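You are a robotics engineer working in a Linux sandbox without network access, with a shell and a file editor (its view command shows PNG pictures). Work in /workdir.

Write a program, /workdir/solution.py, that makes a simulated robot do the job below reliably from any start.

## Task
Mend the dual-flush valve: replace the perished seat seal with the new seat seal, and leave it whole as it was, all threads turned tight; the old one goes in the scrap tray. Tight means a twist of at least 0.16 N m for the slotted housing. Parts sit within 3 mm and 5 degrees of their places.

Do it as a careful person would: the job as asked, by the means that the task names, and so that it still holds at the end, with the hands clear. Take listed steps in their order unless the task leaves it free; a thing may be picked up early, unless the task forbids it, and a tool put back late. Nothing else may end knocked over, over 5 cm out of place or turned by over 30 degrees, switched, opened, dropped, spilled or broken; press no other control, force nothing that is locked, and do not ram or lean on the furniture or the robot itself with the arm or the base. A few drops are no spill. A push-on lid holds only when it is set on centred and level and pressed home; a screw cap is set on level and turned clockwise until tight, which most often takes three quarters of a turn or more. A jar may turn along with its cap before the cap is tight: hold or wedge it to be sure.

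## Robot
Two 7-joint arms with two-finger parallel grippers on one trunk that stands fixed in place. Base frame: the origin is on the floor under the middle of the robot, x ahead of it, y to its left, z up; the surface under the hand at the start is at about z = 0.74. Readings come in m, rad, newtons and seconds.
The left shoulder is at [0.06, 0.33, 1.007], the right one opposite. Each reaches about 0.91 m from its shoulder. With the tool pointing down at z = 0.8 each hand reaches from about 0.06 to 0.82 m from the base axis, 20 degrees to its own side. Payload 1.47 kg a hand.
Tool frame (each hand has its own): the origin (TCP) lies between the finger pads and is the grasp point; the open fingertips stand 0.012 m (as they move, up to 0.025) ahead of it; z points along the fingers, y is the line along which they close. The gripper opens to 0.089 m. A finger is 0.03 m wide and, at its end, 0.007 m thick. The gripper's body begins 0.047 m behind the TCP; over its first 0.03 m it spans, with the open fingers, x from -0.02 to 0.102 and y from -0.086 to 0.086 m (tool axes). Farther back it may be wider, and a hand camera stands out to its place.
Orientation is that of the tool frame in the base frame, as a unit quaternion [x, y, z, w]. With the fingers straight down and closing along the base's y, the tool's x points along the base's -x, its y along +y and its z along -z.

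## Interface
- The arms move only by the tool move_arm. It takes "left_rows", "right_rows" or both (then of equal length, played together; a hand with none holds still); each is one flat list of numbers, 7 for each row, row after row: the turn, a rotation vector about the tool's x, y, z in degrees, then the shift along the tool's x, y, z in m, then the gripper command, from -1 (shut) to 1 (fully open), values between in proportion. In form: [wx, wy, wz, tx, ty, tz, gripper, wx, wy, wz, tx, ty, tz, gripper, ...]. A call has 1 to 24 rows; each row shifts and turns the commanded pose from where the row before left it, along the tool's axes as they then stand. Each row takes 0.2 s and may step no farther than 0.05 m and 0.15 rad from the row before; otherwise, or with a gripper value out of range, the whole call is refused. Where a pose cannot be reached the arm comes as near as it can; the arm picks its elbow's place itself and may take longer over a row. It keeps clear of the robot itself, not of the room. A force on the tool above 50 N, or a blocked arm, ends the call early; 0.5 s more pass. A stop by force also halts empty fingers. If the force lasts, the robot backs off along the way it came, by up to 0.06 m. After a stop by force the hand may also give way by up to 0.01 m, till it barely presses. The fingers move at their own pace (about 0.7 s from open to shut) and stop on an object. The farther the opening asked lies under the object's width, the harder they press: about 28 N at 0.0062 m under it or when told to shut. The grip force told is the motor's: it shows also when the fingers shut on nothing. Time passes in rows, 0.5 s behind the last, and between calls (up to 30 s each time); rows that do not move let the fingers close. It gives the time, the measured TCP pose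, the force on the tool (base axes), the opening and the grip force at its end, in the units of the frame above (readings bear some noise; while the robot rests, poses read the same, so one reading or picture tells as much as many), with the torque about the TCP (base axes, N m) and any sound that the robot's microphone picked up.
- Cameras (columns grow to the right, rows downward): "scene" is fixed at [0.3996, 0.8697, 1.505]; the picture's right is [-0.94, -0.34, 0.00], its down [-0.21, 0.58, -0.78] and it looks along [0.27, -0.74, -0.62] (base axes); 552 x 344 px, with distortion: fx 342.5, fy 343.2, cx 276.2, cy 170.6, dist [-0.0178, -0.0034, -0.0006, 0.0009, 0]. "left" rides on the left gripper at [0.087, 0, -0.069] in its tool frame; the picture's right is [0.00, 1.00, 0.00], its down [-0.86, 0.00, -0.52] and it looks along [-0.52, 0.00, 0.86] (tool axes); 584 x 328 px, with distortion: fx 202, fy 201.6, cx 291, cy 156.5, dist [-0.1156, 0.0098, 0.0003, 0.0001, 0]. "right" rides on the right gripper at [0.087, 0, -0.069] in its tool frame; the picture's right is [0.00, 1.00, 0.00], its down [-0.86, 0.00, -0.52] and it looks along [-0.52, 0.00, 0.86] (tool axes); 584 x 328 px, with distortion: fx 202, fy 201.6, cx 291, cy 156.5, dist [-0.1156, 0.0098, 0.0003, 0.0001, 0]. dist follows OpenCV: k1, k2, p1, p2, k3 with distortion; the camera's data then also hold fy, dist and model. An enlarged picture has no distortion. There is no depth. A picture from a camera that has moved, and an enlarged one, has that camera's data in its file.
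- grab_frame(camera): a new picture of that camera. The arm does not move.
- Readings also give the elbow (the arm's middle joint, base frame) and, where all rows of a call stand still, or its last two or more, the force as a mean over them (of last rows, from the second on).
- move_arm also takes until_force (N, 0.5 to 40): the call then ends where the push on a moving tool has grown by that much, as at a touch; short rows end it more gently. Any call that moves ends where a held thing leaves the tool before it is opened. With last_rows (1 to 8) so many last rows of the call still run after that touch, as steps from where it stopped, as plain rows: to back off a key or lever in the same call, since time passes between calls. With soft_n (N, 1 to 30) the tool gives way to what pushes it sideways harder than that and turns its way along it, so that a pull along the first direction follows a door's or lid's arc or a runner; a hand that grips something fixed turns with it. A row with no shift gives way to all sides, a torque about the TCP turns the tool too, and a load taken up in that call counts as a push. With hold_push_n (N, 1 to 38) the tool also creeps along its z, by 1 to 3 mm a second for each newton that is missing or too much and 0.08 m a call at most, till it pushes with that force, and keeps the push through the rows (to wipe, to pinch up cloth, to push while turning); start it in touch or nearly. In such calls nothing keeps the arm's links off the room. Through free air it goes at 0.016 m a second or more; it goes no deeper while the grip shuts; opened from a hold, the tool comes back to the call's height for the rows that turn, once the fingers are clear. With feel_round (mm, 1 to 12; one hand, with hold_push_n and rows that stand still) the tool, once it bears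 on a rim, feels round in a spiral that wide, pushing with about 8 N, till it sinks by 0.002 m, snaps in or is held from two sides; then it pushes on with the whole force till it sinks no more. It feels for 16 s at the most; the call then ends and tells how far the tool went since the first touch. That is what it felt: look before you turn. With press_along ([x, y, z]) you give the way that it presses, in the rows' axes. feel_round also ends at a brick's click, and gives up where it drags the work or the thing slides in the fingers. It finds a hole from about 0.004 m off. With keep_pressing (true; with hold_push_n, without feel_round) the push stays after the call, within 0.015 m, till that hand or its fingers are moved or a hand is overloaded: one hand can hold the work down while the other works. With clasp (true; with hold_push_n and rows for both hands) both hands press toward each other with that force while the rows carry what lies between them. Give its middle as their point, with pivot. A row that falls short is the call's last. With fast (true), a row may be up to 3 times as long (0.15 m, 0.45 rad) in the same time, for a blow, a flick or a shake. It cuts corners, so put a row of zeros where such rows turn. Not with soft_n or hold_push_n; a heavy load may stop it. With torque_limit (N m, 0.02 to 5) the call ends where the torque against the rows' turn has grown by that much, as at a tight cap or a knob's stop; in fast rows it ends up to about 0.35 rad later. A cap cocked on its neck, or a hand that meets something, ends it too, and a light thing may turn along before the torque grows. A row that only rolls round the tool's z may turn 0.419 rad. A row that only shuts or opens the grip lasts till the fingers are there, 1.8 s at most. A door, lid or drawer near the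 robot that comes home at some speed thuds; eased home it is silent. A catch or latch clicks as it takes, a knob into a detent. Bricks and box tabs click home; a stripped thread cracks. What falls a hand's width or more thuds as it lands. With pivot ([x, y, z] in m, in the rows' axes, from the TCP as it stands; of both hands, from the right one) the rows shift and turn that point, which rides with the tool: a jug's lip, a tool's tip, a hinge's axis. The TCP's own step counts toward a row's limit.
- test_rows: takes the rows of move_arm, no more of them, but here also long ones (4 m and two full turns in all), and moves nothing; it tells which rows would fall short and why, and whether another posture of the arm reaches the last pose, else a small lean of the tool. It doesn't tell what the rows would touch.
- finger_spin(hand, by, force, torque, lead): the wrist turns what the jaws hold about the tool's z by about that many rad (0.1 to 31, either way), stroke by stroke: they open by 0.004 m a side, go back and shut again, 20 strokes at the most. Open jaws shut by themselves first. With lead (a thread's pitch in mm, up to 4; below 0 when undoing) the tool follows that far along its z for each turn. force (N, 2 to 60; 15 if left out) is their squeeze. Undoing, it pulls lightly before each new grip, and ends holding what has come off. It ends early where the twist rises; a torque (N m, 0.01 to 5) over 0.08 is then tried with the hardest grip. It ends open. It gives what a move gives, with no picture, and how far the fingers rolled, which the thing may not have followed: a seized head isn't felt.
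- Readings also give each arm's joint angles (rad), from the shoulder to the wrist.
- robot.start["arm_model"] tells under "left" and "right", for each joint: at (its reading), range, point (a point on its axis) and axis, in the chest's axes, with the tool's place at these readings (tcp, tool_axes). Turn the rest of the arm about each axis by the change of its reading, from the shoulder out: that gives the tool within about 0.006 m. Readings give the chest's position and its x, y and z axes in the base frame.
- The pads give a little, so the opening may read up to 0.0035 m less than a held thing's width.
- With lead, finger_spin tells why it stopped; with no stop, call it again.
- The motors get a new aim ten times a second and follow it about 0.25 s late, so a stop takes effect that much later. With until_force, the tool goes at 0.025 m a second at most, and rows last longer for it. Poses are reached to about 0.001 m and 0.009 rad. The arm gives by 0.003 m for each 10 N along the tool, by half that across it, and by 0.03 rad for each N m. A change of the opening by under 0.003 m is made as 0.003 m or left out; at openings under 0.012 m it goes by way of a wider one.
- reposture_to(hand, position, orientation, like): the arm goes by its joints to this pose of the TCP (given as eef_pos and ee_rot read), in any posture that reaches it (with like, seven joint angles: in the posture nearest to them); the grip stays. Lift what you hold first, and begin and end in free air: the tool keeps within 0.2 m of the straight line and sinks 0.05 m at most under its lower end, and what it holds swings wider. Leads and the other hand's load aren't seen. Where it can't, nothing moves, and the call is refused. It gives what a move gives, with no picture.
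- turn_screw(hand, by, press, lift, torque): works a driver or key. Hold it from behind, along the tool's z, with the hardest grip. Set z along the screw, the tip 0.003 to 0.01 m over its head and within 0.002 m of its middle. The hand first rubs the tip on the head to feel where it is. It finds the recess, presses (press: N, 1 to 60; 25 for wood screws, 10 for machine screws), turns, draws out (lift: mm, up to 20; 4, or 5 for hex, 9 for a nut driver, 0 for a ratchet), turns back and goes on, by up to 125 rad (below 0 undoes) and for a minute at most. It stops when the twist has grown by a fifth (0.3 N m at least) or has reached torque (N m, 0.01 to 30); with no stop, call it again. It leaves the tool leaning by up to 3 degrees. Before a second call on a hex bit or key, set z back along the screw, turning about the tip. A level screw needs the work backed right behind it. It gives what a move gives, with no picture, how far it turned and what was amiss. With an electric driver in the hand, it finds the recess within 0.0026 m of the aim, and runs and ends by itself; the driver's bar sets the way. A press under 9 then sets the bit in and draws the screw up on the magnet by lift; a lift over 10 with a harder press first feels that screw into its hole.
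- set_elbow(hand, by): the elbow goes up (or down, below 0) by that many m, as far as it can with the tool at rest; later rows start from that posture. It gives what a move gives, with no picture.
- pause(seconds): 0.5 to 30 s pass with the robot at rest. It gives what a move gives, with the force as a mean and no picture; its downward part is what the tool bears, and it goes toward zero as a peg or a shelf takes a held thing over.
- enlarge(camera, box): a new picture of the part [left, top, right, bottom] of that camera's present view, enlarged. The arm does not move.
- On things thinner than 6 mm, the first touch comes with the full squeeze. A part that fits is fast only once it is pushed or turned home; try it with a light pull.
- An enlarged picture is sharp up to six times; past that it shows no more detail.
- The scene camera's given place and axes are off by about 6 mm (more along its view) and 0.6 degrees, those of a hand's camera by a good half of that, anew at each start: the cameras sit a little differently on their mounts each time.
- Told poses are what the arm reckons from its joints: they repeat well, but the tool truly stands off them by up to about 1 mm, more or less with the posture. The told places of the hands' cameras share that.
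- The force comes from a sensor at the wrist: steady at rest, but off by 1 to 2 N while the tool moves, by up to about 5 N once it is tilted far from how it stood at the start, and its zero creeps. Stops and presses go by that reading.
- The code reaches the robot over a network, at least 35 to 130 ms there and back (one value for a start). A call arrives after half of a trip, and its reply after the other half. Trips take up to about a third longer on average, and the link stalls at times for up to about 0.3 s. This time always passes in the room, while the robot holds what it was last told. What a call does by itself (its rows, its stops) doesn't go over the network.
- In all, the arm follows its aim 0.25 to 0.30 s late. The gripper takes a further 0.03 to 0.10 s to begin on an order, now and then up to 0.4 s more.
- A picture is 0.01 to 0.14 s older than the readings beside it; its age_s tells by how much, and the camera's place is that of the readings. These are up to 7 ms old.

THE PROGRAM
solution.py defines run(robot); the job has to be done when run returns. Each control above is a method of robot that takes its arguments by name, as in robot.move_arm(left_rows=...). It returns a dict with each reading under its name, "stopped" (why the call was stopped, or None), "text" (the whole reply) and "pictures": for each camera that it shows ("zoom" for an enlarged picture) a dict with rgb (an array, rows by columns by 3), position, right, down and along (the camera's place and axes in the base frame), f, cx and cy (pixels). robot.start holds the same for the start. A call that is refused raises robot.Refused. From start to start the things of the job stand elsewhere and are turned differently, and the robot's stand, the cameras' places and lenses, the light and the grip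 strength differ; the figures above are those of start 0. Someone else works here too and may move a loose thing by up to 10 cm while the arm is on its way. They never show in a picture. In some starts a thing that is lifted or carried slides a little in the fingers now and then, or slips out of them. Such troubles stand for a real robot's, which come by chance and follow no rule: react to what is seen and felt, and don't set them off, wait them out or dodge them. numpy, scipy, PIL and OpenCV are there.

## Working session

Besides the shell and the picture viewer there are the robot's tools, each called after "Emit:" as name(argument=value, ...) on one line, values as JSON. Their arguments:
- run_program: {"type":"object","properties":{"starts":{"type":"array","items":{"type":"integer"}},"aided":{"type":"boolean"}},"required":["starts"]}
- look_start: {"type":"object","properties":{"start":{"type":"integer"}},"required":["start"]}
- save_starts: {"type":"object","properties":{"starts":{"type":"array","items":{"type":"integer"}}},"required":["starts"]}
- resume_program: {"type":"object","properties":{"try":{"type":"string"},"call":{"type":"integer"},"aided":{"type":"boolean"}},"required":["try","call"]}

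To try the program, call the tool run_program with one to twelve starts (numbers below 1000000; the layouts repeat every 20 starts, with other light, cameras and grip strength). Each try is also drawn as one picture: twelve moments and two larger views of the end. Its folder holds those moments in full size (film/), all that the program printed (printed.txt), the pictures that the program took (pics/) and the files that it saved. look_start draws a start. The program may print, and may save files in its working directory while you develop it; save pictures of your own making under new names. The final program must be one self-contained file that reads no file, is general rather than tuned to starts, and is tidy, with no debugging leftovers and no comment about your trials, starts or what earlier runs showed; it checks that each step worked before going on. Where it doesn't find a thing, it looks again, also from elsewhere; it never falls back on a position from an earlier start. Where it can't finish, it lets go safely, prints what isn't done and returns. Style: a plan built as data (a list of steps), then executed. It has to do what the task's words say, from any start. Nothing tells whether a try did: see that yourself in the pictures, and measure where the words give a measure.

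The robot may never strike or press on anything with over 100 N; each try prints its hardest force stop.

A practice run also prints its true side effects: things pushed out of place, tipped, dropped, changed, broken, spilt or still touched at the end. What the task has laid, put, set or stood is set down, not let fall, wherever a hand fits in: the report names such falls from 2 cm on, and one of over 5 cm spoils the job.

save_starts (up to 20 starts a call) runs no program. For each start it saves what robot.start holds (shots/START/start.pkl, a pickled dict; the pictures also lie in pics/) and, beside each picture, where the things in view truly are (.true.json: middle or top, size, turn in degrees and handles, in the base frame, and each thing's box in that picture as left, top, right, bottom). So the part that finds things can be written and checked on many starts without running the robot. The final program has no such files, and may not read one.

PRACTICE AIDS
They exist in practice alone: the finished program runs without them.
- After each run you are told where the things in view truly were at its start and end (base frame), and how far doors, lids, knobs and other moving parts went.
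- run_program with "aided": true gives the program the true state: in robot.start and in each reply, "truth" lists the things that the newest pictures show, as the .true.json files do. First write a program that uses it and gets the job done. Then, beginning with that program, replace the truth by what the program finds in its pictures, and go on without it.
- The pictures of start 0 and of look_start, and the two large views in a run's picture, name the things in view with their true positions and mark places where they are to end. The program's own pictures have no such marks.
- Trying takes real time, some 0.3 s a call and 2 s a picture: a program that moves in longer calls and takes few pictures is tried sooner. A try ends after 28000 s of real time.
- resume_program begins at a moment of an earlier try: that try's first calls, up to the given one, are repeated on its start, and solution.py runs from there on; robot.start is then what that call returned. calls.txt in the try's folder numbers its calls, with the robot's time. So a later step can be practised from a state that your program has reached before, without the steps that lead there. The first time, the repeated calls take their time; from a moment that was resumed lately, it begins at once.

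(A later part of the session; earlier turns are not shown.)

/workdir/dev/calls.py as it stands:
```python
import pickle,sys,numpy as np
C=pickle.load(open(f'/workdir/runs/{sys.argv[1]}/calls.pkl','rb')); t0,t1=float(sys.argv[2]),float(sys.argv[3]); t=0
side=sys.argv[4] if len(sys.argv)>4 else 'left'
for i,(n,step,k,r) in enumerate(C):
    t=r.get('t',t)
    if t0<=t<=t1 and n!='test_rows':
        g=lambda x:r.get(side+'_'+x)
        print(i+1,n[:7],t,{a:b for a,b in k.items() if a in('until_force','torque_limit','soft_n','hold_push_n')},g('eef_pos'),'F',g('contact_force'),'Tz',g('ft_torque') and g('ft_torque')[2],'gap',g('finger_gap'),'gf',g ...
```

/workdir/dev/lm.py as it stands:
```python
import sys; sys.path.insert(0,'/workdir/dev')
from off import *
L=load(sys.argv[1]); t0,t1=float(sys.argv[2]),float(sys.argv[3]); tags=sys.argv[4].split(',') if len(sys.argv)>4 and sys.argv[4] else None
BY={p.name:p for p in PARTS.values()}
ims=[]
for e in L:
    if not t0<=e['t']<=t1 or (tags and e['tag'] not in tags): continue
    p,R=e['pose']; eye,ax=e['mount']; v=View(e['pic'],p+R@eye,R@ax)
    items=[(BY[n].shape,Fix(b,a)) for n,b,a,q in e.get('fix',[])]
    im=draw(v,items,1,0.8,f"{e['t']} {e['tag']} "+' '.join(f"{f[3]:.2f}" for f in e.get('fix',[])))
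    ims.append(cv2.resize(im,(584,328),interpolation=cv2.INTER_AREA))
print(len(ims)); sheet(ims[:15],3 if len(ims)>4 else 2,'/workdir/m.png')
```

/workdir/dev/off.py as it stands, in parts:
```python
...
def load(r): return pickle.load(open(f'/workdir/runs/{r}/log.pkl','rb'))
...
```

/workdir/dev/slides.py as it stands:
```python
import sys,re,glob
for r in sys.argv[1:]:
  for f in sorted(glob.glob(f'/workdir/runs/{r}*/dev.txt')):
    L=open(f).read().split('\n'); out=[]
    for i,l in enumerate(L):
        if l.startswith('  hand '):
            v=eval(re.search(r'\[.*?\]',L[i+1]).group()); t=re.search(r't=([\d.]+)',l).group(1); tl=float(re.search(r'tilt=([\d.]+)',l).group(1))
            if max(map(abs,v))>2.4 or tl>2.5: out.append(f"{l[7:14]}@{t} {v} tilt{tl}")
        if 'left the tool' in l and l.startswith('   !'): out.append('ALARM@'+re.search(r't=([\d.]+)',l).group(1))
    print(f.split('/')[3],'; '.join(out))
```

Emit:
run_program(starts=[24,25,26,27,28,29,30,31,32,33,34,35], aided=true)

```text
start 24: the program ran to its end; ended at 668 s after 447 calls; force stops 0; side effects: none; picture: runs/029_start24/film.png
truly, at the start (base frame, m): new seat seal middle [0.676, 0.093, 0.76], turned -84.0 degrees; stop collar middle [0.66, -0.19, 0.934], turned -90.0 degrees; slotted housing middle [0.66, -0.19, 0.865], turned -90.0 degrees; top cap middle [0.66, -0.19, 0.974], turned -90.0 degrees; scrap top [0.68, -0.416, 0.744], turned -89.0 degrees
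truly, at the end (base frame, m): new seat seal middle [0.66, -0.19, 0.825], turned -105.0 degrees; stop collar middle [0.661, -0.189, 0.934], turned -89.0 degrees; slotted housing middle [0.66, -0.19, 0.865], turned -71.0 degrees; top cap middle [0.66, -0.19, 0.974], turned -89.0 degrees; perished seat seal middle [0.684, -0.417, 0.748], turned -110.0 degrees; scrap top [0.681, -0.417, 0.744], turned -89.0 degrees
The valve is mended.

start 25: the program ran to its end; ended at 667 s after 459 calls; force stops 0; side effects: none; picture: runs/029_start25/film.png
truly, at the start (base frame, m): new seat seal middle [0.623, 0.428, 0.76], turned -80.0 degrees; stop collar middle [0.61, 0.16, 0.934], turned -90.0 degrees; slotted housing middle [0.61, 0.16, 0.865], turned -90.0 degrees; top cap middle [0.61, 0.16, 0.974], turned -90.0 degrees; scrap top [0.593, -0.108, 0.744], turned -75.0 degrees
truly, at the end (base frame, m): new seat seal middle [0.609, 0.16, 0.825], turned -105.0 degrees; lift disc middle [0.61, 0.16, 0.837], turned -89.0 degrees; half-flush float middle [0.61, 0.159, 0.865], turned -84.0 degrees; ballast ring middle [0.61, 0.161, 0.891], turned -91.0 degrees; stop collar middle [0.61, 0.161, 0.934], turned -90.0 degrees; slotted housing middle [0.61, 0.16, 0.865], turned -67.0 degrees; top cap middle [0.61, 0.16, 0.974], turned -89.0 degrees; perished seat seal middle [0.598, -0.112, 0.748], turned -107.0 degrees; scrap top [0.594, -0.109, 0.744], turned -75.0 degrees
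The valve is mended.

start 26: the program ran to its end; ended at 815 s after 577 calls; force stops 0; side effects: none; picture: runs/029_start26/film.png
truly, at the start (base frame, m): new seat seal middle [0.654, -0.03, 0.76], turned -91.0 degrees; stop collar middle [0.61, -0.34, 0.934], turned -90.0 degrees; slotted housing middle [0.61, -0.34, 0.865], turned -90.0 degrees; top cap middle [0.61, -0.34, 0.974], turned -90.0 degrees; perished seat seal middle [0.61, -0.34, 0.825], turned -90.0 degrees; scrap top [0.592, -0.584, 0.744], turned -75.0 degrees
truly, at the end (base frame, m): new seat seal middle [0.61, -0.34, 0.825], turned -119.0 degrees; stop collar middle [0.459, -0.059, 0.759], turned -102.0 degrees; slotted housing middle [0.61, -0.34, 0.865], turned -65.0 degrees; top cap middle [0.51, -0.161, 0.751], turned -68.0 degrees; perished seat seal middle [0.598, -0.589, 0.748], turned -119.0 degrees; scrap top [0.593, -0.584, 0.744], turned -75.0 degrees
Trouble while trying to fit the stop collar: stopped in row 7 (right hand): the held thing left the tool; the commanded pose is now the measured one
Trouble while trying to fit the stop collar: the stop collar isn't where it seemed to be
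Trouble while trying to fit the stop collar: the stop collar isn't where it seemed to be
Trouble while trying to fit the stop collar: the stop collar isn't where it seemed to be
Trouble while trying to fit the stop collar: the stop collar isn't where it seemed to be
Not done: fit the stop collar; press on the top cap

start 27: the program ran to its end; ended at 449 s after 469 calls; force stops 0; side effects: dv worn is still touched; picture: runs/029_start27/film.png
truly, at the start (base frame, m): new seat seal middle [0.642, 0.372, 0.76], turned -82.0 degrees; stop collar middle [0.61, 0.06, 0.934], turned -90.0 degrees; slotted housing middle [0.61, 0.06, 0.865], turned -90.0 degrees; top cap middle [0.61, 0.06, 0.974], turned -90.0 degrees; perished seat seal middle [0.61, 0.06, 0.825], turned -90.0 degrees; scrap top [0.657, -0.233, 0.744], turned -59.0 degrees
truly, at the end (base frame, m): new seat seal middle [0.642, 0.372, 0.76], turned -82.0 degrees; lift disc middle [0.291, -0.321, 0.748], turned -135.0 degrees; half-flush float middle [0.511, 0.5, 0.76], turned -43.0 degrees; ballast ring middle [0.312, -0.1, 0.746], turned -121.0 degrees; slotted housing middle [0.392, -0.2, 0.8], turned -111.0 degrees; top cap middle [0.433, -0.039, 0.751], turned -109.0 degrees; perished seat seal middle [0.352, 0.424, 1.15], turned -38.0 degrees; scrap top [0.657, -0.233, 0.744], turned -59.0 degrees
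Trouble while getting clear: the perished seat seal isn't seen in the fingers
Trouble while trying to lay the perished seal in the scrap tray: the hand can't get at the place of the perished seat seal
Trouble while getting clear: the perished seat seal isn't seen in the fingers
Trouble while getting clear: the perished seat seal isn't seen in the fingers
Trouble while getting clear: the perished seat seal isn't seen in the fingers
Trouble while getting clear: the perished seat seal isn't seen in the fingers
Trouble while getting clear: the perished seat seal isn't seen in the fingers
Not done: lay the perished seal in the scrap tray; fit the new seal; fit the lift disc; fit the float; fit the ballast ring; fit the housing; screw the housing tight; fit

start 28: the program ran to its end; ended at 691 s after 448 calls; force stops 0; side effects: none; picture: runs/029_start28/film.png
truly, at the start (base frame, m): new seat seal middle [0.659, 0.198, 0.76], turned -94.0 degrees; stop collar middle [0.66, -0.09, 0.934], turned -90.0 degrees; slotted housing middle [0.66, -0.09, 0.865], turned -90.0 degrees; top cap middle [0.66, -0.09, 0.974], turned -90.0 degrees; scrap top [0.647, -0.344, 0.744], turned -64.0 degrees
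truly, at the end (base frame, m): new seat seal middle [0.66, -0.09, 0.825], turned -115.0 degrees; stop collar middle [0.661, -0.089, 0.934], turned -92.0 degrees; slotted housing middle [0.66, -0.09, 0.865], turned -70.0 degrees; top cap middle [0.66, -0.09, 0.974], turned -90.0 degrees; perished seat seal middle [0.652, -0.346, 0.748], turned -116.0 degrees; scrap top [0.647, -0.344, 0.744], turned -64.0 degrees
The valve is mended.

start 29: the program ran to its end; ended at 855 s after 613 calls; force stops 0; side effects: none; picture: runs/029_start29/film.png
truly, at the start (base frame, m): new seat seal middle [0.635, 0.261, 0.76], turned -99.0 degrees; stop collar middle [0.61, -0.04, 0.934], turned -90.0 degrees; slotted housing middle [0.61, -0.04, 0.865], turned -90.0 degrees; top cap middle [0.61, -0.04, 0.974], turned -90.0 degrees; scrap top [0.617, -0.266, 0.744], turned -74.0 degrees
truly, at the end (base frame, m): new seat seal middle [0.61, -0.04, 0.825], turned -116.0 degrees; stop collar middle [0.61, -0.04, 0.934], turned -90.0 degrees; slotted housing middle [0.61, -0.04, 0.865], turned -69.0 degrees; top cap middle [0.61, -0.04, 0.974], turned -89.0 degrees; perished seat seal middle [0.615, -0.269, 0.748], turned -113.0 degrees; scrap top [0.618, -0.266, 0.744], turned -73.0 degrees
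Trouble while trying to lay the perished seal in the scrap tray: something is under the perished seat seal
Trouble while getting clear: something is under the perished seat seal
Trouble while trying to lay the perished seal in the scrap tray: stopped in row 14 (right hand): the held thing left the tool; the commanded pose is now the measured one
Trouble while trying to lay the perished seal in the scrap tray: the perished seat seal isn't where it seemed to be
The valve is mended.

start 30: the program ran to its end; ended at 641 s after 444 calls; force stops 0; side effects: none; picture: runs/029_start30/film.png
truly, at the start (base frame, m): new seat seal middle [0.651, 0.123, 0.76], turned -93.0 degrees; stop collar middle [0.66, -0.19, 0.934], turned -90.0 degrees; slotted housing middle [0.66, -0.19, 0.865], turned -90.0 degrees; top cap middle [0.66, -0.19, 0.974], turned -90.0 degrees; scrap top [0.672, -0.462, 0.744], turned -83.0 degrees
truly, at the end (base frame, m): new seat seal middle [0.66, -0.189, 0.825], turned -117.0 degrees; stop collar middle [0.66, -0.19, 0.934], turned -90.0 degrees; slotted housing middle [0.66, -0.19, 0.865], turned -73.0 degrees; top cap middle [0.66, -0.19, 0.975], turned -90.0 degrees; perished seat seal middle [0.676, -0.463, 0.748], turned -112.0 degrees; scrap top [0.673, -0.462, 0.744], turned -83.0 degrees
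The valve is mended.

start 31: the program ran to its end; ended at 693 s after 449 calls; force stops 0; side effects: none; picture: runs/029_start31/film.png
truly, at the start (base frame, m): new seat seal middle [0.625, 0.311, 0.76], turned -71.0 degrees; stop collar middle [0.61, 0.06, 0.934], turned -90.0 degrees; slotted housing middle [0.61, 0.06, 0.865], turned -90.0 degrees; top cap middle [0.61, 0.06, 0.974], turned -90.0 degrees; perished seat seal middle [0.61, 0.06, 0.825], turned -90.0 degrees; scrap top [0.628, -0.193, 0.744], turned -88.0 degrees
truly, at the end (base frame, m): new seat seal middle [0.609, 0.06, 0.825], turned -94.0 degrees; lift disc middle [0.611, 0.06, 0.837], turned -82.0 degrees; stop collar middle [0.61, 0.06, 0.934], turned -90.0 degrees; slotted housing middle [0.61, 0.06, 0.865], turned -75.0 degrees; top cap middle [0.61, 0.06, 0.974], turned -90.0 degrees; perished seat seal middle [0.631, -0.198, 0.748], turned -106.0 degrees; scrap top [0.628, -0.194, 0.744], turned -88.0 degrees
The valve is mended.

start 32: the program ran to its end; ended at 591 s after 431 calls; force stops 0; side effects: none; picture: runs/029_start32/film.png
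truly, at the start (base frame, m): new seat seal middle [0.623, 0.573, 0.76], turned -108.0 degrees; stop collar middle [0.61, 0.26, 0.934], turned -90.0 degrees; slotted housing middle [0.61, 0.26, 0.865], turned -90.0 degrees; top cap middle [0.61, 0.26, 0.974], turned -90.0 degrees; scrap top [0.673, 0.003, 0.744], turned -80.0 degrees
truly, at the end (base frame, m): new seat seal middle [0.61, 0.26, 0.825], turned -139.0 degrees; lift disc middle [0.529, 0.123, 0.748], turned -82.0 degrees; half-flush float middle [0.41, 0.019, 0.76], turned -124.0 degrees; stop collar middle [0.511, 0.439, 0.749], turned -71.0 degrees; slotted housing middle [0.453, -0.099, 0.8], turned -114.0 degrees; top cap middle [0.51, 0.08, 0.751], turned -112.0 degrees; perished seat seal middle [0.679, 0.0, 0.748], turned -112.0 degrees; scrap top [0.674, 0.003, 0.744], turned -80.0 degrees
Trouble while trying to fit the lift disc: stopped in row 6 (left hand): the held thing left the tool; the commanded pose is now the measured one
Trouble while trying to fit the lift disc: the lift disc isn't where it seemed to be
Trouble while trying to fit the lift disc: the lift disc isn't where it seemed to be
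Trouble while trying to fit the lift disc: the lift disc isn't where it seemed to be
Trouble while trying to fit the lift disc: the lift disc isn't where it seemed to be
Not done: fit the lift disc; fit the float; fit the ballast ring; fit the housing; screw the housing tight; fit the stop collar; press on the top cap

start 33: the program ran to its end; ended at 699 s after 442 calls; force stops 0; side effects: none; picture: runs/029_start33/film.png
truly, at the start (base frame, m): new seat seal middle [0.723, 0.447, 0.76], turned -121.0 degrees; stop collar middle [0.71, 0.16, 0.934], turned -90.0 degrees; slotted housing middle [0.71, 0.16, 0.865], turned -90.0 degrees; top cap middle [0.71, 0.16, 0.974], turned -90.0 degrees; scrap top [0.702, -0.156, 0.744], turned -112.0 degrees
truly, at the end (base frame, m): new seat seal middle [0.709, 0.16, 0.825], turned -146.0 degrees; lift disc middle [0.71, 0.16, 0.837], turned -90.0 degrees; stop collar middle [0.709, 0.16, 0.934], turned -91.0 degrees; slotted housing middle [0.71, 0.16, 0.865], turned -68.0 degrees; top cap middle [0.71, 0.16, 0.974], turned -89.0 degrees; perished seat seal middle [0.705, -0.162, 0.748], turned -122.0 degrees; scrap top [0.703, -0.156, 0.744], turned -112.0 degrees
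The valve is mended.

start 34: the program ran to its end; ended at 692 s after 459 calls; force stops 0; side effects: none; picture: runs/029_start34/film.png
truly, at the start (base frame, m): new seat seal middle [0.597, 0.277, 0.76], turned -55.0 degrees; stop collar middle [0.61, -0.04, 0.934], turned -90.0 degrees; slotted housing middle [0.61, -0.04, 0.865], turned -90.0 degrees; top cap middle [0.61, -0.04, 0.974], turned -90.0 degrees; perished seat seal middle [0.61, -0.04, 0.825], turned -90.0 degrees; scrap top [0.652, -0.28, 0.744], turned -89.0 degrees
truly, at the end (base frame, m): new seat seal middle [0.609, -0.04, 0.825], turned -76.0 degrees; stop collar middle [0.61, -0.04, 0.934], turned -87.0 degrees; slotted housing middle [0.61, -0.04, 0.865], turned -70.0 degrees; top cap middle [0.61, -0.04, 0.974], turned -90.0 degrees; perished seat seal middle [0.654, -0.279, 0.748], turned -113.0 degrees; scrap top [0.653, -0.28, 0.744], turned -89.0 degrees
The valve is mended.

start 35: the program ran to its end; ended at 901 s after 667 calls; force stops 0; side effects: none; picture: runs/029_start35/film.png
truly, at the start (base frame, m): new seat seal middle [0.664, 0.16, 0.76], turned -109.0 degrees; stop collar middle [0.66, -0.09, 0.934], turned -90.0 degrees; slotted housing middle [0.66, -0.09, 0.865], turned -90.0 degrees; top cap middle [0.66, -0.09, 0.974], turned -90.0 degrees; perished seat seal middle [0.66, -0.09, 0.825], turned -90.0 degrees; scrap top [0.686, -0.385, 0.744], turned -80.0 degrees
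truly, at the end (base frame, m): new seat seal middle [0.659, -0.09, 0.825], turned -127.0 degrees; stop collar middle [0.66, -0.09, 0.934], turned -91.0 degrees; slotted housing middle [0.66, -0.09, 0.865], turned -68.0 degrees; top cap middle [0.695, 0.007, 0.755], turned 110.0 degrees; perished seat seal middle [0.69, -0.387, 0.748], turned -119.0 degrees; scrap top [0.687, -0.385, 0.744], turned -80.0 degrees
Trouble while trying to press on the top cap: the top cap isn't seen in the fingers
Trouble while getting clear: stopped in row 1 (right hand): the held thing left the tool; the commanded pose is now the measured one
Trouble while trying to press on the top cap: the top cap catches on its way down
Trouble while trying to press on the top cap: the top cap catches on its way down
Trouble while trying to press on the top cap: the top cap catches on its way down
Trouble while trying to press on the top cap: the top cap catches on its way down
Trouble while getting clear: stopped in row 4 (right hand): the held thing left the tool; the commanded pose is now the measured one
Not done: press on the top cap
```

```bash
cd /workdir; python3 dev/slides.py 029; for i in 26 27 29 32 35; do echo "== $i"; grep -n -B4 -A6 'LOSS' runs/029_start$i/dev.txt | cut -c1-190 | head -60; done
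```

```text
029_start24 perishe@284.6 [0.9, 0.0, -3.0] tilt1.3; new sea@324.3 [-0.2, 0.2, -4.7] tilt1.9; new sea@330.5 [-0.2, 0.3, -4.6] tilt1.4
029_start25 perishe@280.5 [-0.5, 0.1, -3.2] tilt0.9
029_start26 new sea@328.7 [0.7, 0.0, -3.2] tilt1.0; new sea@334.6 [0.5, -0.1, -3.1] tilt0.8; slotted@515.3 [-0.0, -0.1, -3.0] tilt0.9; ALARM@616.6
029_start27 slotted@140.7 [1.0, -0.0, -2.8] tilt0.1; ballast@173.8 [-0.8, -0.1, -3.3] tilt2.2
029_start28 
029_start29 perishe@322.5 [-0.6, 0.2, -4.4] tilt0.8; perishe@354.7 [0.1, 0.1, -8.1] tilt2.2; ALARM@365.5; perishe@474.9 [0.1, -0.0, -7.9] tilt0.5
029_start30 perishe@279.8 [0.6, 0.1, -2.5] tilt2.3; new sea@316.7 [-0.7, -0.0, -3.0] tilt1.6; new sea@322.6 [-0.7, -0.0, -2.8] tilt2.0
029_start31 perishe@292.2 [0.9, 0.1, -3.4] tilt1.4; new sea@332.4 [0.4, 0.1, -3.5] tilt1.3; new sea@338.8 [0.5, 0.2, -3.6] tilt1.1
029_start32 perishe@281.6 [0.2, -0.0, -2.7] tilt1.2; ALARM@381.6
029_start33 
029_start34 
029_start35 ALARM@624.9; ALARM@889.3
== 26
103-  hand stop coll t=614.5 q=0.88 tilt=0.5 err=[0.5, 0.2, 0.9] T=0 yaw=-54.0
104-     slide [0.0, 0.0, 0.7] gap 0.0376 gf 28.4
105-   ! t=616.6 ['heard: thud', 'stopped in row 7 (right hand): the held thing left the tool; the commanded pose is now the measured one']
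106-Trouble while trying to fit the stop collar: stopped in row 7 (right hand): the held thing left the tool; the commanded pose is now the measured one
107:  LOSS stop collar t 619.2 hand at [-0.158  0.281  0.277] now (array([-0.152,  0.281,  0.019]), 90) True
108-  spot stop coll t=624.9 q=0.81 tilt=0.0 err=[7.4, 0.2, -10.0] T=90 yaw=-102.0
109-  near stop coll t=632.7 NONE true=([0.459, -0.059, 0.759], 90) seen=True
110-  spot stop coll t=636.0 q=0.79 tilt=0.0 err=[4.8, -0.7, -10.0] T=90 yaw=-102.0
111-  near stop coll t=644.0 NONE true=([0.459, -0.059, 0.759], 90) seen=True
112-  spot stop coll t=647.5 q=0.80 tilt=0.0 err=[6.1, -0.2, -10.0] T=90 yaw=-102.0
113-  near stop coll t=655.3 NONE true=([0.459, -0.059, 0.759], 90) seen=True
== 27
62-   ! t=283.5 ['test_rows', 'left hand would fall short: row 1, 2 (row 1: joint 7 at its end (1 is at the shoulder); short by 0.031 m and 0.052 rad; another posture of the arm rea']
63-   ! t=283.5 ['test_rows', 'left hand would fall short: row 1, 2 (row 1: joint 7 at its end (1 is at the shoulder); short by 0.059 m and 0.175 rad; another posture of the arm rea']
64-   ! t=285.7 ['reposture_to', '']
65-Trouble while trying to lay the perished seal in the scrap tray: the hand can't get at the place of the perished seat seal
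66:  LOSS perished seat seal t 288.3 hand at [-0.096 -0.153  0.341] now (array([-0.094, -0.152,  0.344]), 14) True
67-Trouble while getting clear: the perished seat seal isn't seen in the fingers
68:  LOSS perished seat seal t 293.7 hand at [-0.097 -0.153  0.361] now (array([-0.095, -0.152,  0.364]), 14) True
69-Trouble while getting clear: the perished seat seal isn't seen in the fingers
70:  LOSS perished seat seal t 299.1 hand at [-0.096 -0.153  0.381] now (array([-0.094, -0.152,  0.384]), 14) True
71-Trouble while getting clear: the perished seat seal isn't seen in the fingers
72:  LOSS perished seat seal t 304.5 hand at [-0.096 -0.153  0.4  ] now (array([-0.094, -0.152,  0.404]), 14) True
73-Trouble while getting clear: the perished seat seal isn't seen in the fingers
74:  LOSS perished seat seal t 309.9 hand at [-0.096 -0.153  0.42 ] now (array([-0.094, -0.153,  0.424]), 14) True
75-Trouble while getting clear: the perished seat seal isn't seen in the fingers
76-  tray [6.3, -4.2]
77-   ! t=314.4 ['test_rows', 'left hand would fall short: row 1, 2 (row 1: the arm is stretched; short by 0.026 m and 0.017 rad; another posture of the arm reaches the last pose)']
78-   ! t=314.4 ['test_rows', 'left hand would fall short: row 1, 2 (row 1: the arm is stretched; short by 0.022 m and 0.0 rad; another posture of the arm reaches the last pose)']
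79-   ! t=314.4 ['test_rows', 'left hand would fall short: row 1, 2 (row 1: the arm is stretched; short by 0.033 m and 0.052 rad; another posture of the arm reaches the last pose)']
80-   ! t=314.4 ['test_rows', 'left hand would fall short: row 1, 2 (row 1: the arm is stretched; short by 0.042 m and 0.087 rad; no clear posture reaches the last pose from here)']
--
96-   ! t=316.9 ['test_rows', 'left hand would fall short: row 1, 2 (row 1: joint 7 at its end (1 is at the shoulder); short by 0.031 m and 0.052 rad; another posture of the arm rea']
97-   ! t=316.9 ['test_rows', 'left hand would fall short: row 1, 2 (row 1: joint 7 at its end (1 is at the shoulder); short by 0.061 m and 0.175 rad; another posture of the arm rea']
98-   ! t=319.1 ['reposture_to', '']
99-Trouble while trying to lay the perished seal in the scrap tray: the hand can't get at the place of the perished seat seal
100:  LOSS perished seat seal t 321.8 hand at [-0.1   -0.154  0.342] now (array([-0.098, -0.154,  0.345]), 14) True
101-Trouble while getting clear: the perished seat seal isn't seen in the fingers
102:  LOSS perished seat seal t 327.1 hand at [-0.1   -0.154  0.361] now (array([-0.098, -0.154,  0.364]), 14) True
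103-Trouble while getting clear: the perished seat seal isn't seen in the fingers
104:  LOSS perished seat seal t 332.6 hand at [-0.1   -0.155  0.381] now (array([-0.098, -0.154,  0.384]), 14) True
105-Trouble while getting clear: the perished seat seal isn't seen in the fingers
106:  LOSS perished seat seal t 338.0 hand at [-0.099 -0.155  0.401] now (array([-0.097, -0.154,  0.404]), 14) True
107-Trouble while getting clear: the perished seat seal isn't seen in the fingers
108:  LOSS perished seat seal t 343.4 hand at [-0.099 -0.155  0.421] now (array([-0.098, -0.154,  0.424]), 14) True
109-Trouble while getting clear: the perished seat seal isn't seen in the fingers
110-  tray [5.1, -3.2]
111-   ! t=347.8 ['test_rows', 'left hand would fall short: row 1, 2 (row 1: the arm is stretched; short by 0.024 m and 0.017 rad; another posture of the arm reaches the last pose)']
112-   ! t=347.8 ['test_rows', 'left hand would fall short: row 1, 2 (row 1: the arm is stretched; short by 0.02 m and 0.0 rad; another posture of the arm reaches the last pose)']
113-   ! t=347.8 ['test_rows', 'left hand would fall short: row 1, 2 (row 1: the arm is stretched; short by 0.032 m and 0.035 rad; another posture of the arm reaches the last pose)']
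114-   ! t=347.8 ['test_rows', 'left hand would fall short: row 1, 2 (row 1: the arm is stretched; short by 0.041 m and 0.087 rad; no clear posture reaches the last pose from here)']
--
130-   ! t=350.3 ['test_rows', 'left hand would fall short: row 1, 2 (row 1: joint 7 at its end (1 is at the shoulder); short by 0.03 m and 0.052 rad; another posture of the arm reac']
131-   ! t=350.3 ['test_rows', 'left hand would fall short: row 1, 2 (row 1: joint 7 at its end (1 is at the shoulder); short by 0.059 m and 0.175 rad; another posture of the arm rea']
132-   ! t=352.4 ['reposture_to', '']
133-Trouble while trying to lay the perished seal in the scrap tray: the hand can't get at the place of the perished seat seal
134:  LOSS perished seat seal t 355.1 hand at [-0.099 -0.154  0.341] now (array([-0.097, -0.153,  0.345]), 14) True
135-Trouble while getting clear: the perished seat seal isn't seen in the fingers
136:  LOSS perished seat seal t 360.5 hand at [-0.098 -0.154  0.361] now (array([-0.097, -0.153,  0.364]), 14) True
137-Trouble while getting clear: the perished seat seal isn't seen in the fingers
138:  LOSS perished seat seal t 365.9 hand at [-0.098 -0.154  0.38 ] now (array([-0.096, -0.154,  0.384]), 14) True
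139-Trouble while getting clear: the perished seat seal isn't seen in the fingers
140:  LOSS perished seat seal t 371.3 hand at [-0.098 -0.154  0.401] now (array([-0.096, -0.153,  0.404]), 14) True
141-Trouble while getting clear: the perished seat seal isn't seen in the fingers
142:  LOSS perished seat seal t 376.7 hand at [-0.098 -0.154  0.42 ] now (array([-0.096, -0.153,  0.424]), 14) True
143-Trouble while getting clear: the perished seat seal isn't seen in the fingers
144-  tray [5.3, -3.5]
145-   ! t=381.0 ['test_rows', 'left hand would fall short: row 1, 2 (row 1: the arm is stretched; short by 0.026 m and 0.017 rad; another posture of the arm reaches the last pose)']
146-   ! t=381.0 ['test_rows', 'left hand would fall short: row 1, 2 (row 1: the arm is stretched; short by 0.022 m and 0.0 rad; another posture of the arm reaches the last pose)']
147-   ! t=381.0 ['test_rows', 'left hand would fall short: row 1, 2 (row 1: the arm is stretched; short by 0.033 m and 0.052 rad; another posture of the arm reaches the last pose)']
148-   ! t=381.0 ['test_rows', 'left hand would fall short: row 1, 2 (row 1: the arm is stretched; short by 0.043 m and 0.087 rad; no clear posture reaches the last pose from here)']
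--
== 29
40-  hand perished  t=275.8 q=0.53 tilt=0.6 err=[-1.0, 0.9, 0.6] T=3 yaw=-90.0
41-     slide [-0.4, 0.0, -0.6] gap 0.0313 gf 12.0
42-  tray [4.3, -2.2]
43-Trouble while trying to lay the perished seal in the scrap tray: something is under the perished seat seal
44:  LOSS perished seat seal t 295.5 hand at [ 0.012 -0.228  0.011] now (array([ 0.013, -0.23 ,  0.011]), 7) True
45-  hand perished  t=300.1 q=0.36 tilt=0.2 err=[-0.8, 0.7, 5.6] T=7 yaw=-112.0
46-     slide [0.5, 0.1, 0.1] gap 0.0307 gf 11.9
47-  spot at [-0.3  0.1]
48-Trouble while getting clear: something is under the perished seat seal
49:  LOSS perished seat seal t 317.8 hand at [-0.3    0.099  0.007] now (array([-0.299,  0.099,  0.006]), 3) True
50-  hand perished  t=322.5 q=0.82 tilt=0.8 err=[-1.0, -0.3, 0.1] T=3 yaw=-61.0
51-     slide [-0.6, 0.2, -4.4] gap 0.0307 gf 11.9
52-  spot at [-0.3  0.1]
53-  near perished  t=337.1 q=0.82 tilt=0.0 err=[-1.8, 0.8, 0.3] T=0 yaw=-61.0
54-  spot perished  t=340.5 q=0.89 tilt=0.0 err=[-0.2, 0.9, 0.3] T=0 yaw=-61.0
55-  near perished  t=348.7 q=1.00 tilt=0.0 err=[-1.2, 0.6, 0.2] T=0 yaw=-61.0
--
57-     slide [0.1, 0.1, -8.1] gap 0.0307 gf 11.7
58-  tray [4.3, -1.8]
59-   ! t=365.5 ['stopped in row 14 (right hand): the held thing left the tool; the commanded pose is now the measured one']
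60-Trouble while trying to lay the perished seal in the scrap tray: stopped in row 14 (right hand): the held thing left the tool; the commanded pose is now the measured one
61:  LOSS perished seat seal t 368.1 hand at [ 0.011 -0.229  0.08 ] now (array([ 0.01 , -0.23 ,  0.008]), 0) True
62-  spot perished  t=375.2 q=0.97 tilt=0.0 err=[3.4, -0.9, -3.7] T=0 yaw=-112.0
63-  near perished  t=383.5 NONE true=([0.62, -0.269, 0.748], 0) seen=True
64-  spot perished  t=387.0 q=0.98 tilt=0.0 err=[2.8, 0.1, -3.7] T=0 yaw=-112.0
65-  near perished  t=395.3 NONE true=([0.62, -0.269, 0.748], 0) seen=True
66-  spot perished  t=398.9 q=0.99 tilt=0.0 err=[2.3, 1.1, -3.7] T=0 yaw=-112.0
67-  near perished  t=407.0 NONE true=([0.62, -0.269, 0.748], 0) seen=True
== 32
60-  hand lift disc t=377.4 q=0.88 tilt=0.1 err=[0.2, 0.6, 0.4] T=0 yaw=-142.0
61-     slide [-0.4, 0.1, -0.1] gap 0.0316 gf 24.8
62-   ! t=381.6 ['heard: thud', 'stopped in row 6 (left hand): the held thing left the tool; the commanded pose is now the measured one']
63-Trouble while trying to fit the lift disc: stopped in row 6 (left hand): the held thing left the tool; the commanded pose is now the measured one
64:  LOSS lift disc t 384.3 hand at [-0.123 -0.102  0.277] now (array([-0.082, -0.137,  0.007]), 180) True
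65-  spot lift disc t=390.4 q=0.76 tilt=0.0 err=[10.9, -0.4, 0.9] T=180 yaw=-82.0
66-  near lift disc t=398.4 NONE true=([0.529, 0.123, 0.748], 180) seen=True
67-  spot lift disc t=402.3 q=0.72 tilt=0.0 err=[9.0, -1.0, 0.9] T=180 yaw=-82.0
68-  near lift disc t=410.4 NONE true=([0.529, 0.123, 0.748], 180) seen=True
69-  spot lift disc t=414.3 q=0.75 tilt=0.0 err=[9.8, 0.1, 0.9] T=180 yaw=-82.0
70-  near lift disc t=422.7 NONE true=([0.529, 0.123, 0.748], 180) seen=True
== 35
107-# press on the top cap t=604.0 call=409
108-  spot top cap t=606.9 q=1.00 tilt=0.0 err=[-0.1, -1.7, 0.4] T=0 yaw=-73.0
109-  near top cap t=614.5 q=0.91 tilt=0.0 err=[-0.6, -0.9, 0.2] T=0 yaw=-73.0
110-Trouble while trying to press on the top cap: the top cap isn't seen in the fingers
111:  LOSS top cap t 624.4 hand at [-0.181  0.1    0.029] now (array([-0.104,  0.108,  0.011]), 180) True
112-   ! t=624.9 ['stopped in row 1 (right hand): the held thing left the tool; the commanded pose is now the measured one']
113-Trouble while getting clear: stopped in row 1 (right hand): the held thing left the tool; the commanded pose is now the measured one
114:  LOSS top cap t 627.5 hand at [-0.181  0.1    0.029] now (array([-0.104,  0.108,  0.011]), 180) True
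115-  spot top cap t=635.0 q=1.00 tilt=0.0 err=[2.3, 0.4, 0.4] T=180 yaw=-97.0
116-  near top cap t=643.8 q=0.79 tilt=0.0 err=[2.4, 0.0, 0.4] T=180 yaw=-97.0
117-  hand top cap t=650.6 q=0.71 tilt=0.5 err=[1.8, 0.2, 0.2] T=180 yaw=-97.0
118-     slide [-0.8, 0.0, 0.4] gap 0.0304 gf 28.5
119-  hand top cap t=656.1 q=0.78 tilt=0.6 err=[1.6, -0.3, 0.5] T=180 yaw=-54.0
120-     slide [-0.8, 0.1, 0.1] gap 0.0304 gf 28.0
121-Trouble while trying to press on the top cap: the top cap catches on its way down
122:  LOSS top cap t 679.7 hand at [-0.     0.002  0.239] now (array([-0.002,  0.002,  0.25 ]), 180) True
123-  hand top cap t=683.3 q=0.76 tilt=0.4 err=[2.6, -0.8, 0.2] T=180 yaw=-54.0
124-     slide [-0.0, 0.1, 0.1] gap 0.0304 gf 27.4
125-  spot at [-0.18  0.1 ]
126-  near top cap t=699.1 q=0.84 tilt=0.0 err=[1.1, -0.4, 0.3] T=180 yaw=-36.0
127-  spot top cap t=702.5 q=1.00 tilt=0.0 err=[2.4, -0.1, 0.4] T=180 yaw=-36.0
128-  near top cap t=710.0 q=0.84 tilt=0.0 err=[1.2, 0.1, 0.4] T=180 yaw=-36.0
--
130-     slide [-0.3, -0.0, 0.3] gap 0.0308 gf 27.6
131-  hand top cap t=723.0 q=0.72 tilt=0.1 err=[1.0, -0.1, 0.4] T=179 yaw=-53.0
132-     slide [-0.9, 0.0, 0.4] gap 0.0308 gf 27.6
133-Trouble while trying to press on the top cap: the top cap catches on its way down
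134:  LOSS top cap t 746.5 hand at [-0.002  0.001  0.239] now (array([-0.003,  0.001,  0.25 ]), 179) True
135-  hand top cap t=750.0 q=0.74 tilt=0.0 err=[1.8, -0.4, 0.3] T=179 yaw=-53.0
136-     slide [-0.5, 0.0, 0.5] gap 0.0304 gf 27.8
137-  spot at [-0.18  0.1 ]
138-  near top cap t=765.6 q=0.84 tilt=0.0 err=[1.2, -0.6, 0.5] T=180 yaw=-36.0
139-  spot top cap t=769.0 q=1.00 tilt=0.0 err=[2.5, -0.3, 0.4] T=180 yaw=-36.0
140-  near top cap t=776.8 q=0.82 tilt=0.0 err=[1.7, -0.6, 0.4] T=180 yaw=-36.0
--
142-     slide [0.1, -0.0, -0.2] gap 0.0304 gf 28.0
143-  hand top cap t=789.6 q=0.69 tilt=0.4 err=[1.5, -0.8, 0.1] T=180 yaw=-53.0
144-     slide [0.2, 0.0, -0.2] gap 0.0304 gf 27.7
145-Trouble while trying to press on the top cap: the top cap catches on its way down
146:  LOSS top cap t 813.5 hand at [ 0.002 -0.002  0.239] now (array([ 0.   , -0.002,  0.25 ]), 180) True
147-  hand top cap t=816.9 q=0.85 tilt=1.0 err=[1.1, -1.2, -0.1] T=180 yaw=-53.0
148-     slide [-0.0, 0.0, -0.1] gap 0.0304 gf 28.2
149-  spot at [-0.18  0.1 ]
150-  near top cap t=832.7 q=0.84 tilt=0.0 err=[1.7, -0.6, 0.4] T=180 yaw=-36.0
151-  spot top cap t=836.2 q=1.00 tilt=0.0 err=[3.0, -0.4, 0.4] T=180 yaw=-36.0
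152-  near top cap t=844.2 q=0.80 tilt=0.0 err=[2.2, -0.5, 0.3] T=180 yaw=-36.0
--
154-     slide [-0.4, 0.0, 0.5] gap 0.0304 gf 27.7
155-  hand top cap t=858.8 q=0.77 tilt=1.0 err=[0.8, -0.3, 0.3] T=179 yaw=-53.0
156-     slide [-0.2, 0.0, 0.5] gap 0.0304 gf 28.3
157-Trouble while trying to press on the top cap: the top cap catches on its way down
158:  LOSS top cap t 882.2 hand at [-0.001 -0.001  0.239] now (array([-0.004, -0.001,  0.25 ]), 180) True
159-  hand top cap t=885.6 q=0.76 tilt=1.1 err=[0.5, -0.9, -0.1] T=180 yaw=-53.0
160-     slide [-0.5, 0.0, 0.5] gap 0.0304 gf 27.8
161-  spot at [-0.18  0.1 ]
162-   ! t=889.3 ['heard: thud', 'stopped in row 4 (right hand): the held thing left the tool; the commanded pose is now the measured one']
163-Trouble while getting clear: stopped in row 4 (right hand): the held thing left the tool; the commanded pose is now the measured one
164:  LOSS top cap t 891.9 hand at [-0.18   0.1    0.147] now (array([0.034, 0.097, 0.015]), 90) True
165-# take the hands clear t=897.4 call=664
166-Not done: press on the top cap
```

```bash
cd /workdir; python3 dev/calls.py 029_start35 614 630 right | cut -c1-200; echo; python3 dev/calls.py 029_start35 884 893 right | cut -c1-200; echo; python3 dev/calls.py 029_start26 610 622 right | cut -c1-200; echo;  python3 dev/calls.py 029_start32 375 387 left | cut -c1-200; python3 dev/lm.py 029_start35 614 645
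```

```text
418 move_ar 614.5 {'until_force': 8} [0.4761, 0.0076, 0.8109] F [-0.4, 0.2, -0.1] Tz -0.07 gap 0.0484 gf 0.1  
419 enlarge 614.5 {} None F None Tz None gap None gf None  
420 move_ar 615.3 {'until_force': 6} [0.4742, 0.0079, 0.8107] F [-0.1, -0.1, -0.4] Tz -0.03 gap 0.0489 gf 0.1  
421 move_ar 617.5 {'until_force': 4} [0.4752, 0.0082, 0.7756] F [-0.2, 0.1, 0.0] Tz -0.05 gap 0.0484 gf 0.1  
422 move_ar 618.7 {'until_force': 3} [0.4744, 0.0077, 0.7709] F [0.1, 0.1, -0.3] Tz -0.03 gap 0.0484 gf 0.1  
423 move_ar 619.9 {} [0.4744, 0.0077, 0.7708] F [-0.2, 0.1, -0.2] Tz -0.05 gap 0.0308 gf 28.0  
424 move_ar 621.7 {} [0.4743, 0.0072, 0.8005] F [-0.4, 0.1, -0.4] Tz -0.06 gap 0.03 gf 0.8  
425 enlarge 621.7 {} None F None Tz None gap None gf None  
426 grab_fr 621.7 {} None F None Tz None gap None gf None  
427 pause 624.4 {} [0.4744, 0.0072, 0.8005] F [-0.5, 0.0, -0.4] Tz -0.06 gap 0.0 gf 22.7  
428 grab_fr 624.4 {} None F None Tz None gap None gf None  
429 move_ar 624.9 {} [0.4744, 0.0073, 0.8005] F [-0.4, 0.1, -0.6] Tz -0.06 gap 0.0 gf 22.7 stopped in row 1 (right hand): the held thing left the tool; the comma 
430 grab_fr 624.9 {} None F None Tz None gap None gf None  
431 pause 627.5 {} [0.4744, 0.0072, 0.8005] F [-0.5, 0.0, -0.4] Tz -0.06 gap 0.0 gf 21.9  
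432 grab_fr 627.5 {} None F None Tz None gap None gf None  
433 move_ar 628.6 {} [0.4744, 0.0072, 0.8005] F [-0.2, 0.2, -0.5] Tz -0.06 gap 0.0 gf 22.4  
434 move_ar 629.8 {} [0.4744, 0.0072, 0.8005] F [-0.3, 0.0, -0.3] Tz -0.06 gap 0.048 gf 0.0  

651 move_ar 884.9 {'until_force': 15} [0.6532, -0.0919, 1.029] F [-0.3, -0.1, -0.6] Tz -0.02 gap 0.0304 gf 28.2  
652 move_ar 885.6 {} [0.6529, -0.0924, 1.0468] F [0.0, -0.1, -0.2] Tz -0.02 gap 0.0304 gf 27.8  
653 enlarge 885.6 {} None F None Tz None gap None gf None  
656 move_ar 887.9 {} [0.476, 0.0088, 1.047] F [-0.4, 0.0, 0.1] Tz -0.02 gap 0.0304 gf 27.4  
657 move_ar 889.3 {} [0.4757, 0.0075, 0.9174] F [-0.3, 0.1, -0.1] Tz -0.05 gap 0.0 gf 20.7 stopped in row 4 (right hand): the held thing left the tool; the comma H:thud
658 grab_fr 889.3 {} None F None Tz None gap None gf None  
659 pause 891.9 {} [0.4757, 0.0076, 0.9175] F [-0.1, 0.0, -0.3] Tz -0.03 gap 0.0 gf 20.9  
660 grab_fr 891.9 {} None F None Tz None gap None gf None  
661 move_ar 893.0 {} [0.4757, 0.0076, 0.9175] F [-0.2, -0.2, 0.0] Tz -0.02 gap 0.0 gf 20.7  

400 move_ar 611.1 {'until_force': 3} [0.4481, -0.062, 0.7696] F [-1.2, -0.5, 1.6] Tz 0.04 gap 0.0549 gf 0.1  
401 move_ar 612.7 {} [0.4481, -0.062, 0.7696] F [-1.3, -0.6, 1.6] Tz 0.04 gap 0.0376 gf 27.6  
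402 move_ar 614.5 {} [0.4476, -0.0624, 0.7989] F [-1.3, -0.5, 1.5] Tz 0.03 gap 0.0376 gf 28.4  
403 enlarge 614.5 {} None F None Tz None gap None gf None  
404 move_ar 616.6 {} [0.4478, -0.0613, 1.0463] F [-1.2, -0.5, 1.6] Tz 0.03 gap 0.0 gf 22.5 stopped in row 7 (right hand): the held thing left the tool; the comma H:thud
405 grab_fr 616.6 {} None F None Tz None gap None gf None  
406 pause 619.2 {} [0.4479, -0.0613, 1.046] F [-1.2, -0.5, 1.5] Tz 0.03 gap 0.0 gf 22.3  
407 grab_fr 619.2 {} None F None Tz None gap None gf None  
408 move_ar 620.3 {} [0.4479, -0.0613, 1.046] F [-1.2, -0.7, 1.5] Tz 0.06 gap 0.0 gf 22.9  
409 move_ar 621.5 {} [0.4479, -0.0613, 1.046] F [-1.1, -0.8, 1.6] Tz 0.06 gap 0.0553 gf 0.1  

253 move_ar 375.5 {} [0.314, 0.0187, 0.7764] F [0.0, 0.0, 0.8] Tz 0.0 gap 0.0316 gf 24.5  
254 move_ar 377.4 {} [0.3135, 0.0188, 0.8054] F [-0.4, 0.2, -0.1] Tz 0.02 gap 0.0316 gf 24.8  
255 enlarge 377.4 {} None F None Tz None gap None gf None  
256 move_ar 379.9 {} [0.3125, 0.0195, 1.0538] F [0.0, 0.1, 0.2] Tz 0.0 gap 0.0316 gf 24.4  
258 move_ar 381.6 {} [0.4826, 0.1587, 1.0534] F [-0.1, -0.3, 0.0] Tz 0.04 gap 0.0 gf 20.1 stopped in row 6 (left hand): the held thing left the tool; the comman H:thud
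259 grab_fr 381.6 {} None F None Tz None gap None gf None  
260 pause 384.3 {} [0.4824, 0.159, 1.0537] F [-0.2, -0.3, 0.1] Tz 0.05 gap 0.0 gf 20.2  
261 grab_fr 384.3 {} None F None Tz None gap None gf None  
262 move_ar 385.4 {} [0.4824, 0.159, 1.0538] F [-0.4, -0.3, 0.1] Tz 0.05 gap 0.0 gf 20.2  
263 move_ar 386.8 {} [0.4824, 0.159, 1.0537] F [-0.3, -0.4, 0.0] Tz 0.05 gap 0.0632 gf 0.0  
8
```

View /workdir/m.png

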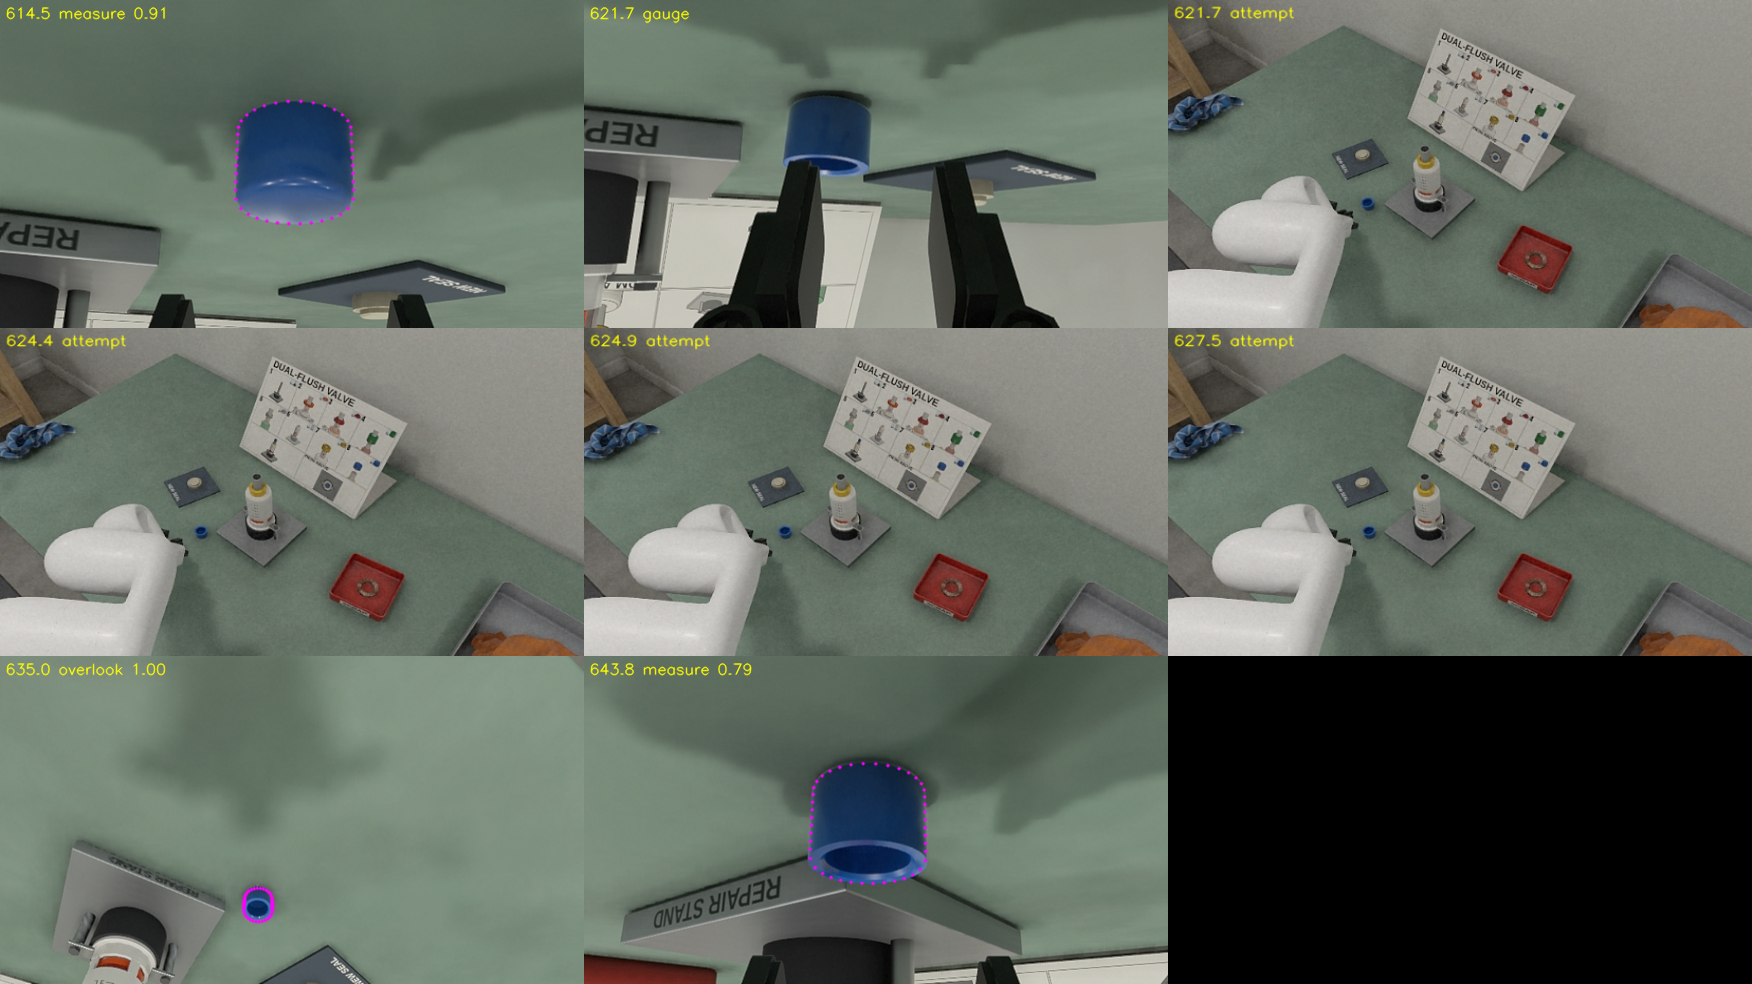

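```bash
cd /workdir; cat > dev/moved.py <<'E'
import sys,glob,pickle,numpy as np
for pre in sys.argv[1:]:
  for f in sorted(glob.glob(f'/workdir/runs/{pre}*/log.pkl')):
    L=pickle.load(open(f,'rb')); last={}; out=[]
    for e in L:
        for n,t in e['truth'].items():
            c=np.array(t.get('centre',t.get('top')))
            if n in last and c[2]<0.9 and abs(c[2]-last[n][0][2])<0.02 and np.linalg.norm((c-last[n][0])[:2])>0.008: out.append(f"{n} {np.round((c-last[n][0])*1e3)} t={last[n][1]}..{e['t']} [{e['step']}/{e['tag']}]")
            last[n]=(c,e['t'])
    print(f.split('/')[3],'; '.join(out))
E
python3 dev/moved.py 027 029; python3 - <<'E'
import pickle,numpy as np
s=pickle.load(open('/workdir/shots/0/start.pkl','rb'))
m=s['arm_model']
for side in ('left','right'):
    a=m[side]; print({k:(np.round(v,3).tolist()) for k,v in a.items()})
    T=np.array(a['tool_axes']); print(np.round((np.array(a['point'])-a['tcp'])@T.T,3)); print(np.round(np.array(a['axis'])@T.T,3))
E
```

```text
027_start20 
027_start21 
027_start22 
027_start23 
029_start24 
029_start25 
029_start26 
029_start27 
029_start28 
029_start29 
029_start30 
029_start31 
029_start32 lift disc [ 5. 97.  0.] t=350.6..362.1 [fit the lift disc/overlook]
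029_start33 
029_start34 stop collar [28. 90.  0.] t=597.5..605.6 [fit the stop collar/measure]
029_start35 top cap [63.  7.  3.] t=614.5..621.7 [press on the top cap/gauge]; top cap [13.  1. -2.] t=621.7..621.7 [press on the top cap/attempt]; top cap [ 63. -82.  -8.] t=889.3..891.9 [press on the top cap/attempt]Traceback (most recent call last):
  File "<stdin>", line 5, in <module>
    return _wrapfunc(a, 'round', decimals=decimals, out=out)
    return _wrapit(obj, method, *args, **kwds)
    result = getattr(arr, method)(*args, **kwds)
numpy._core._exceptions._UFuncOutputCastingError: Cannot cast ufunc 'multiply' output from dtype('float64') to dtype('bool') with casting rule 'same_kind'
```

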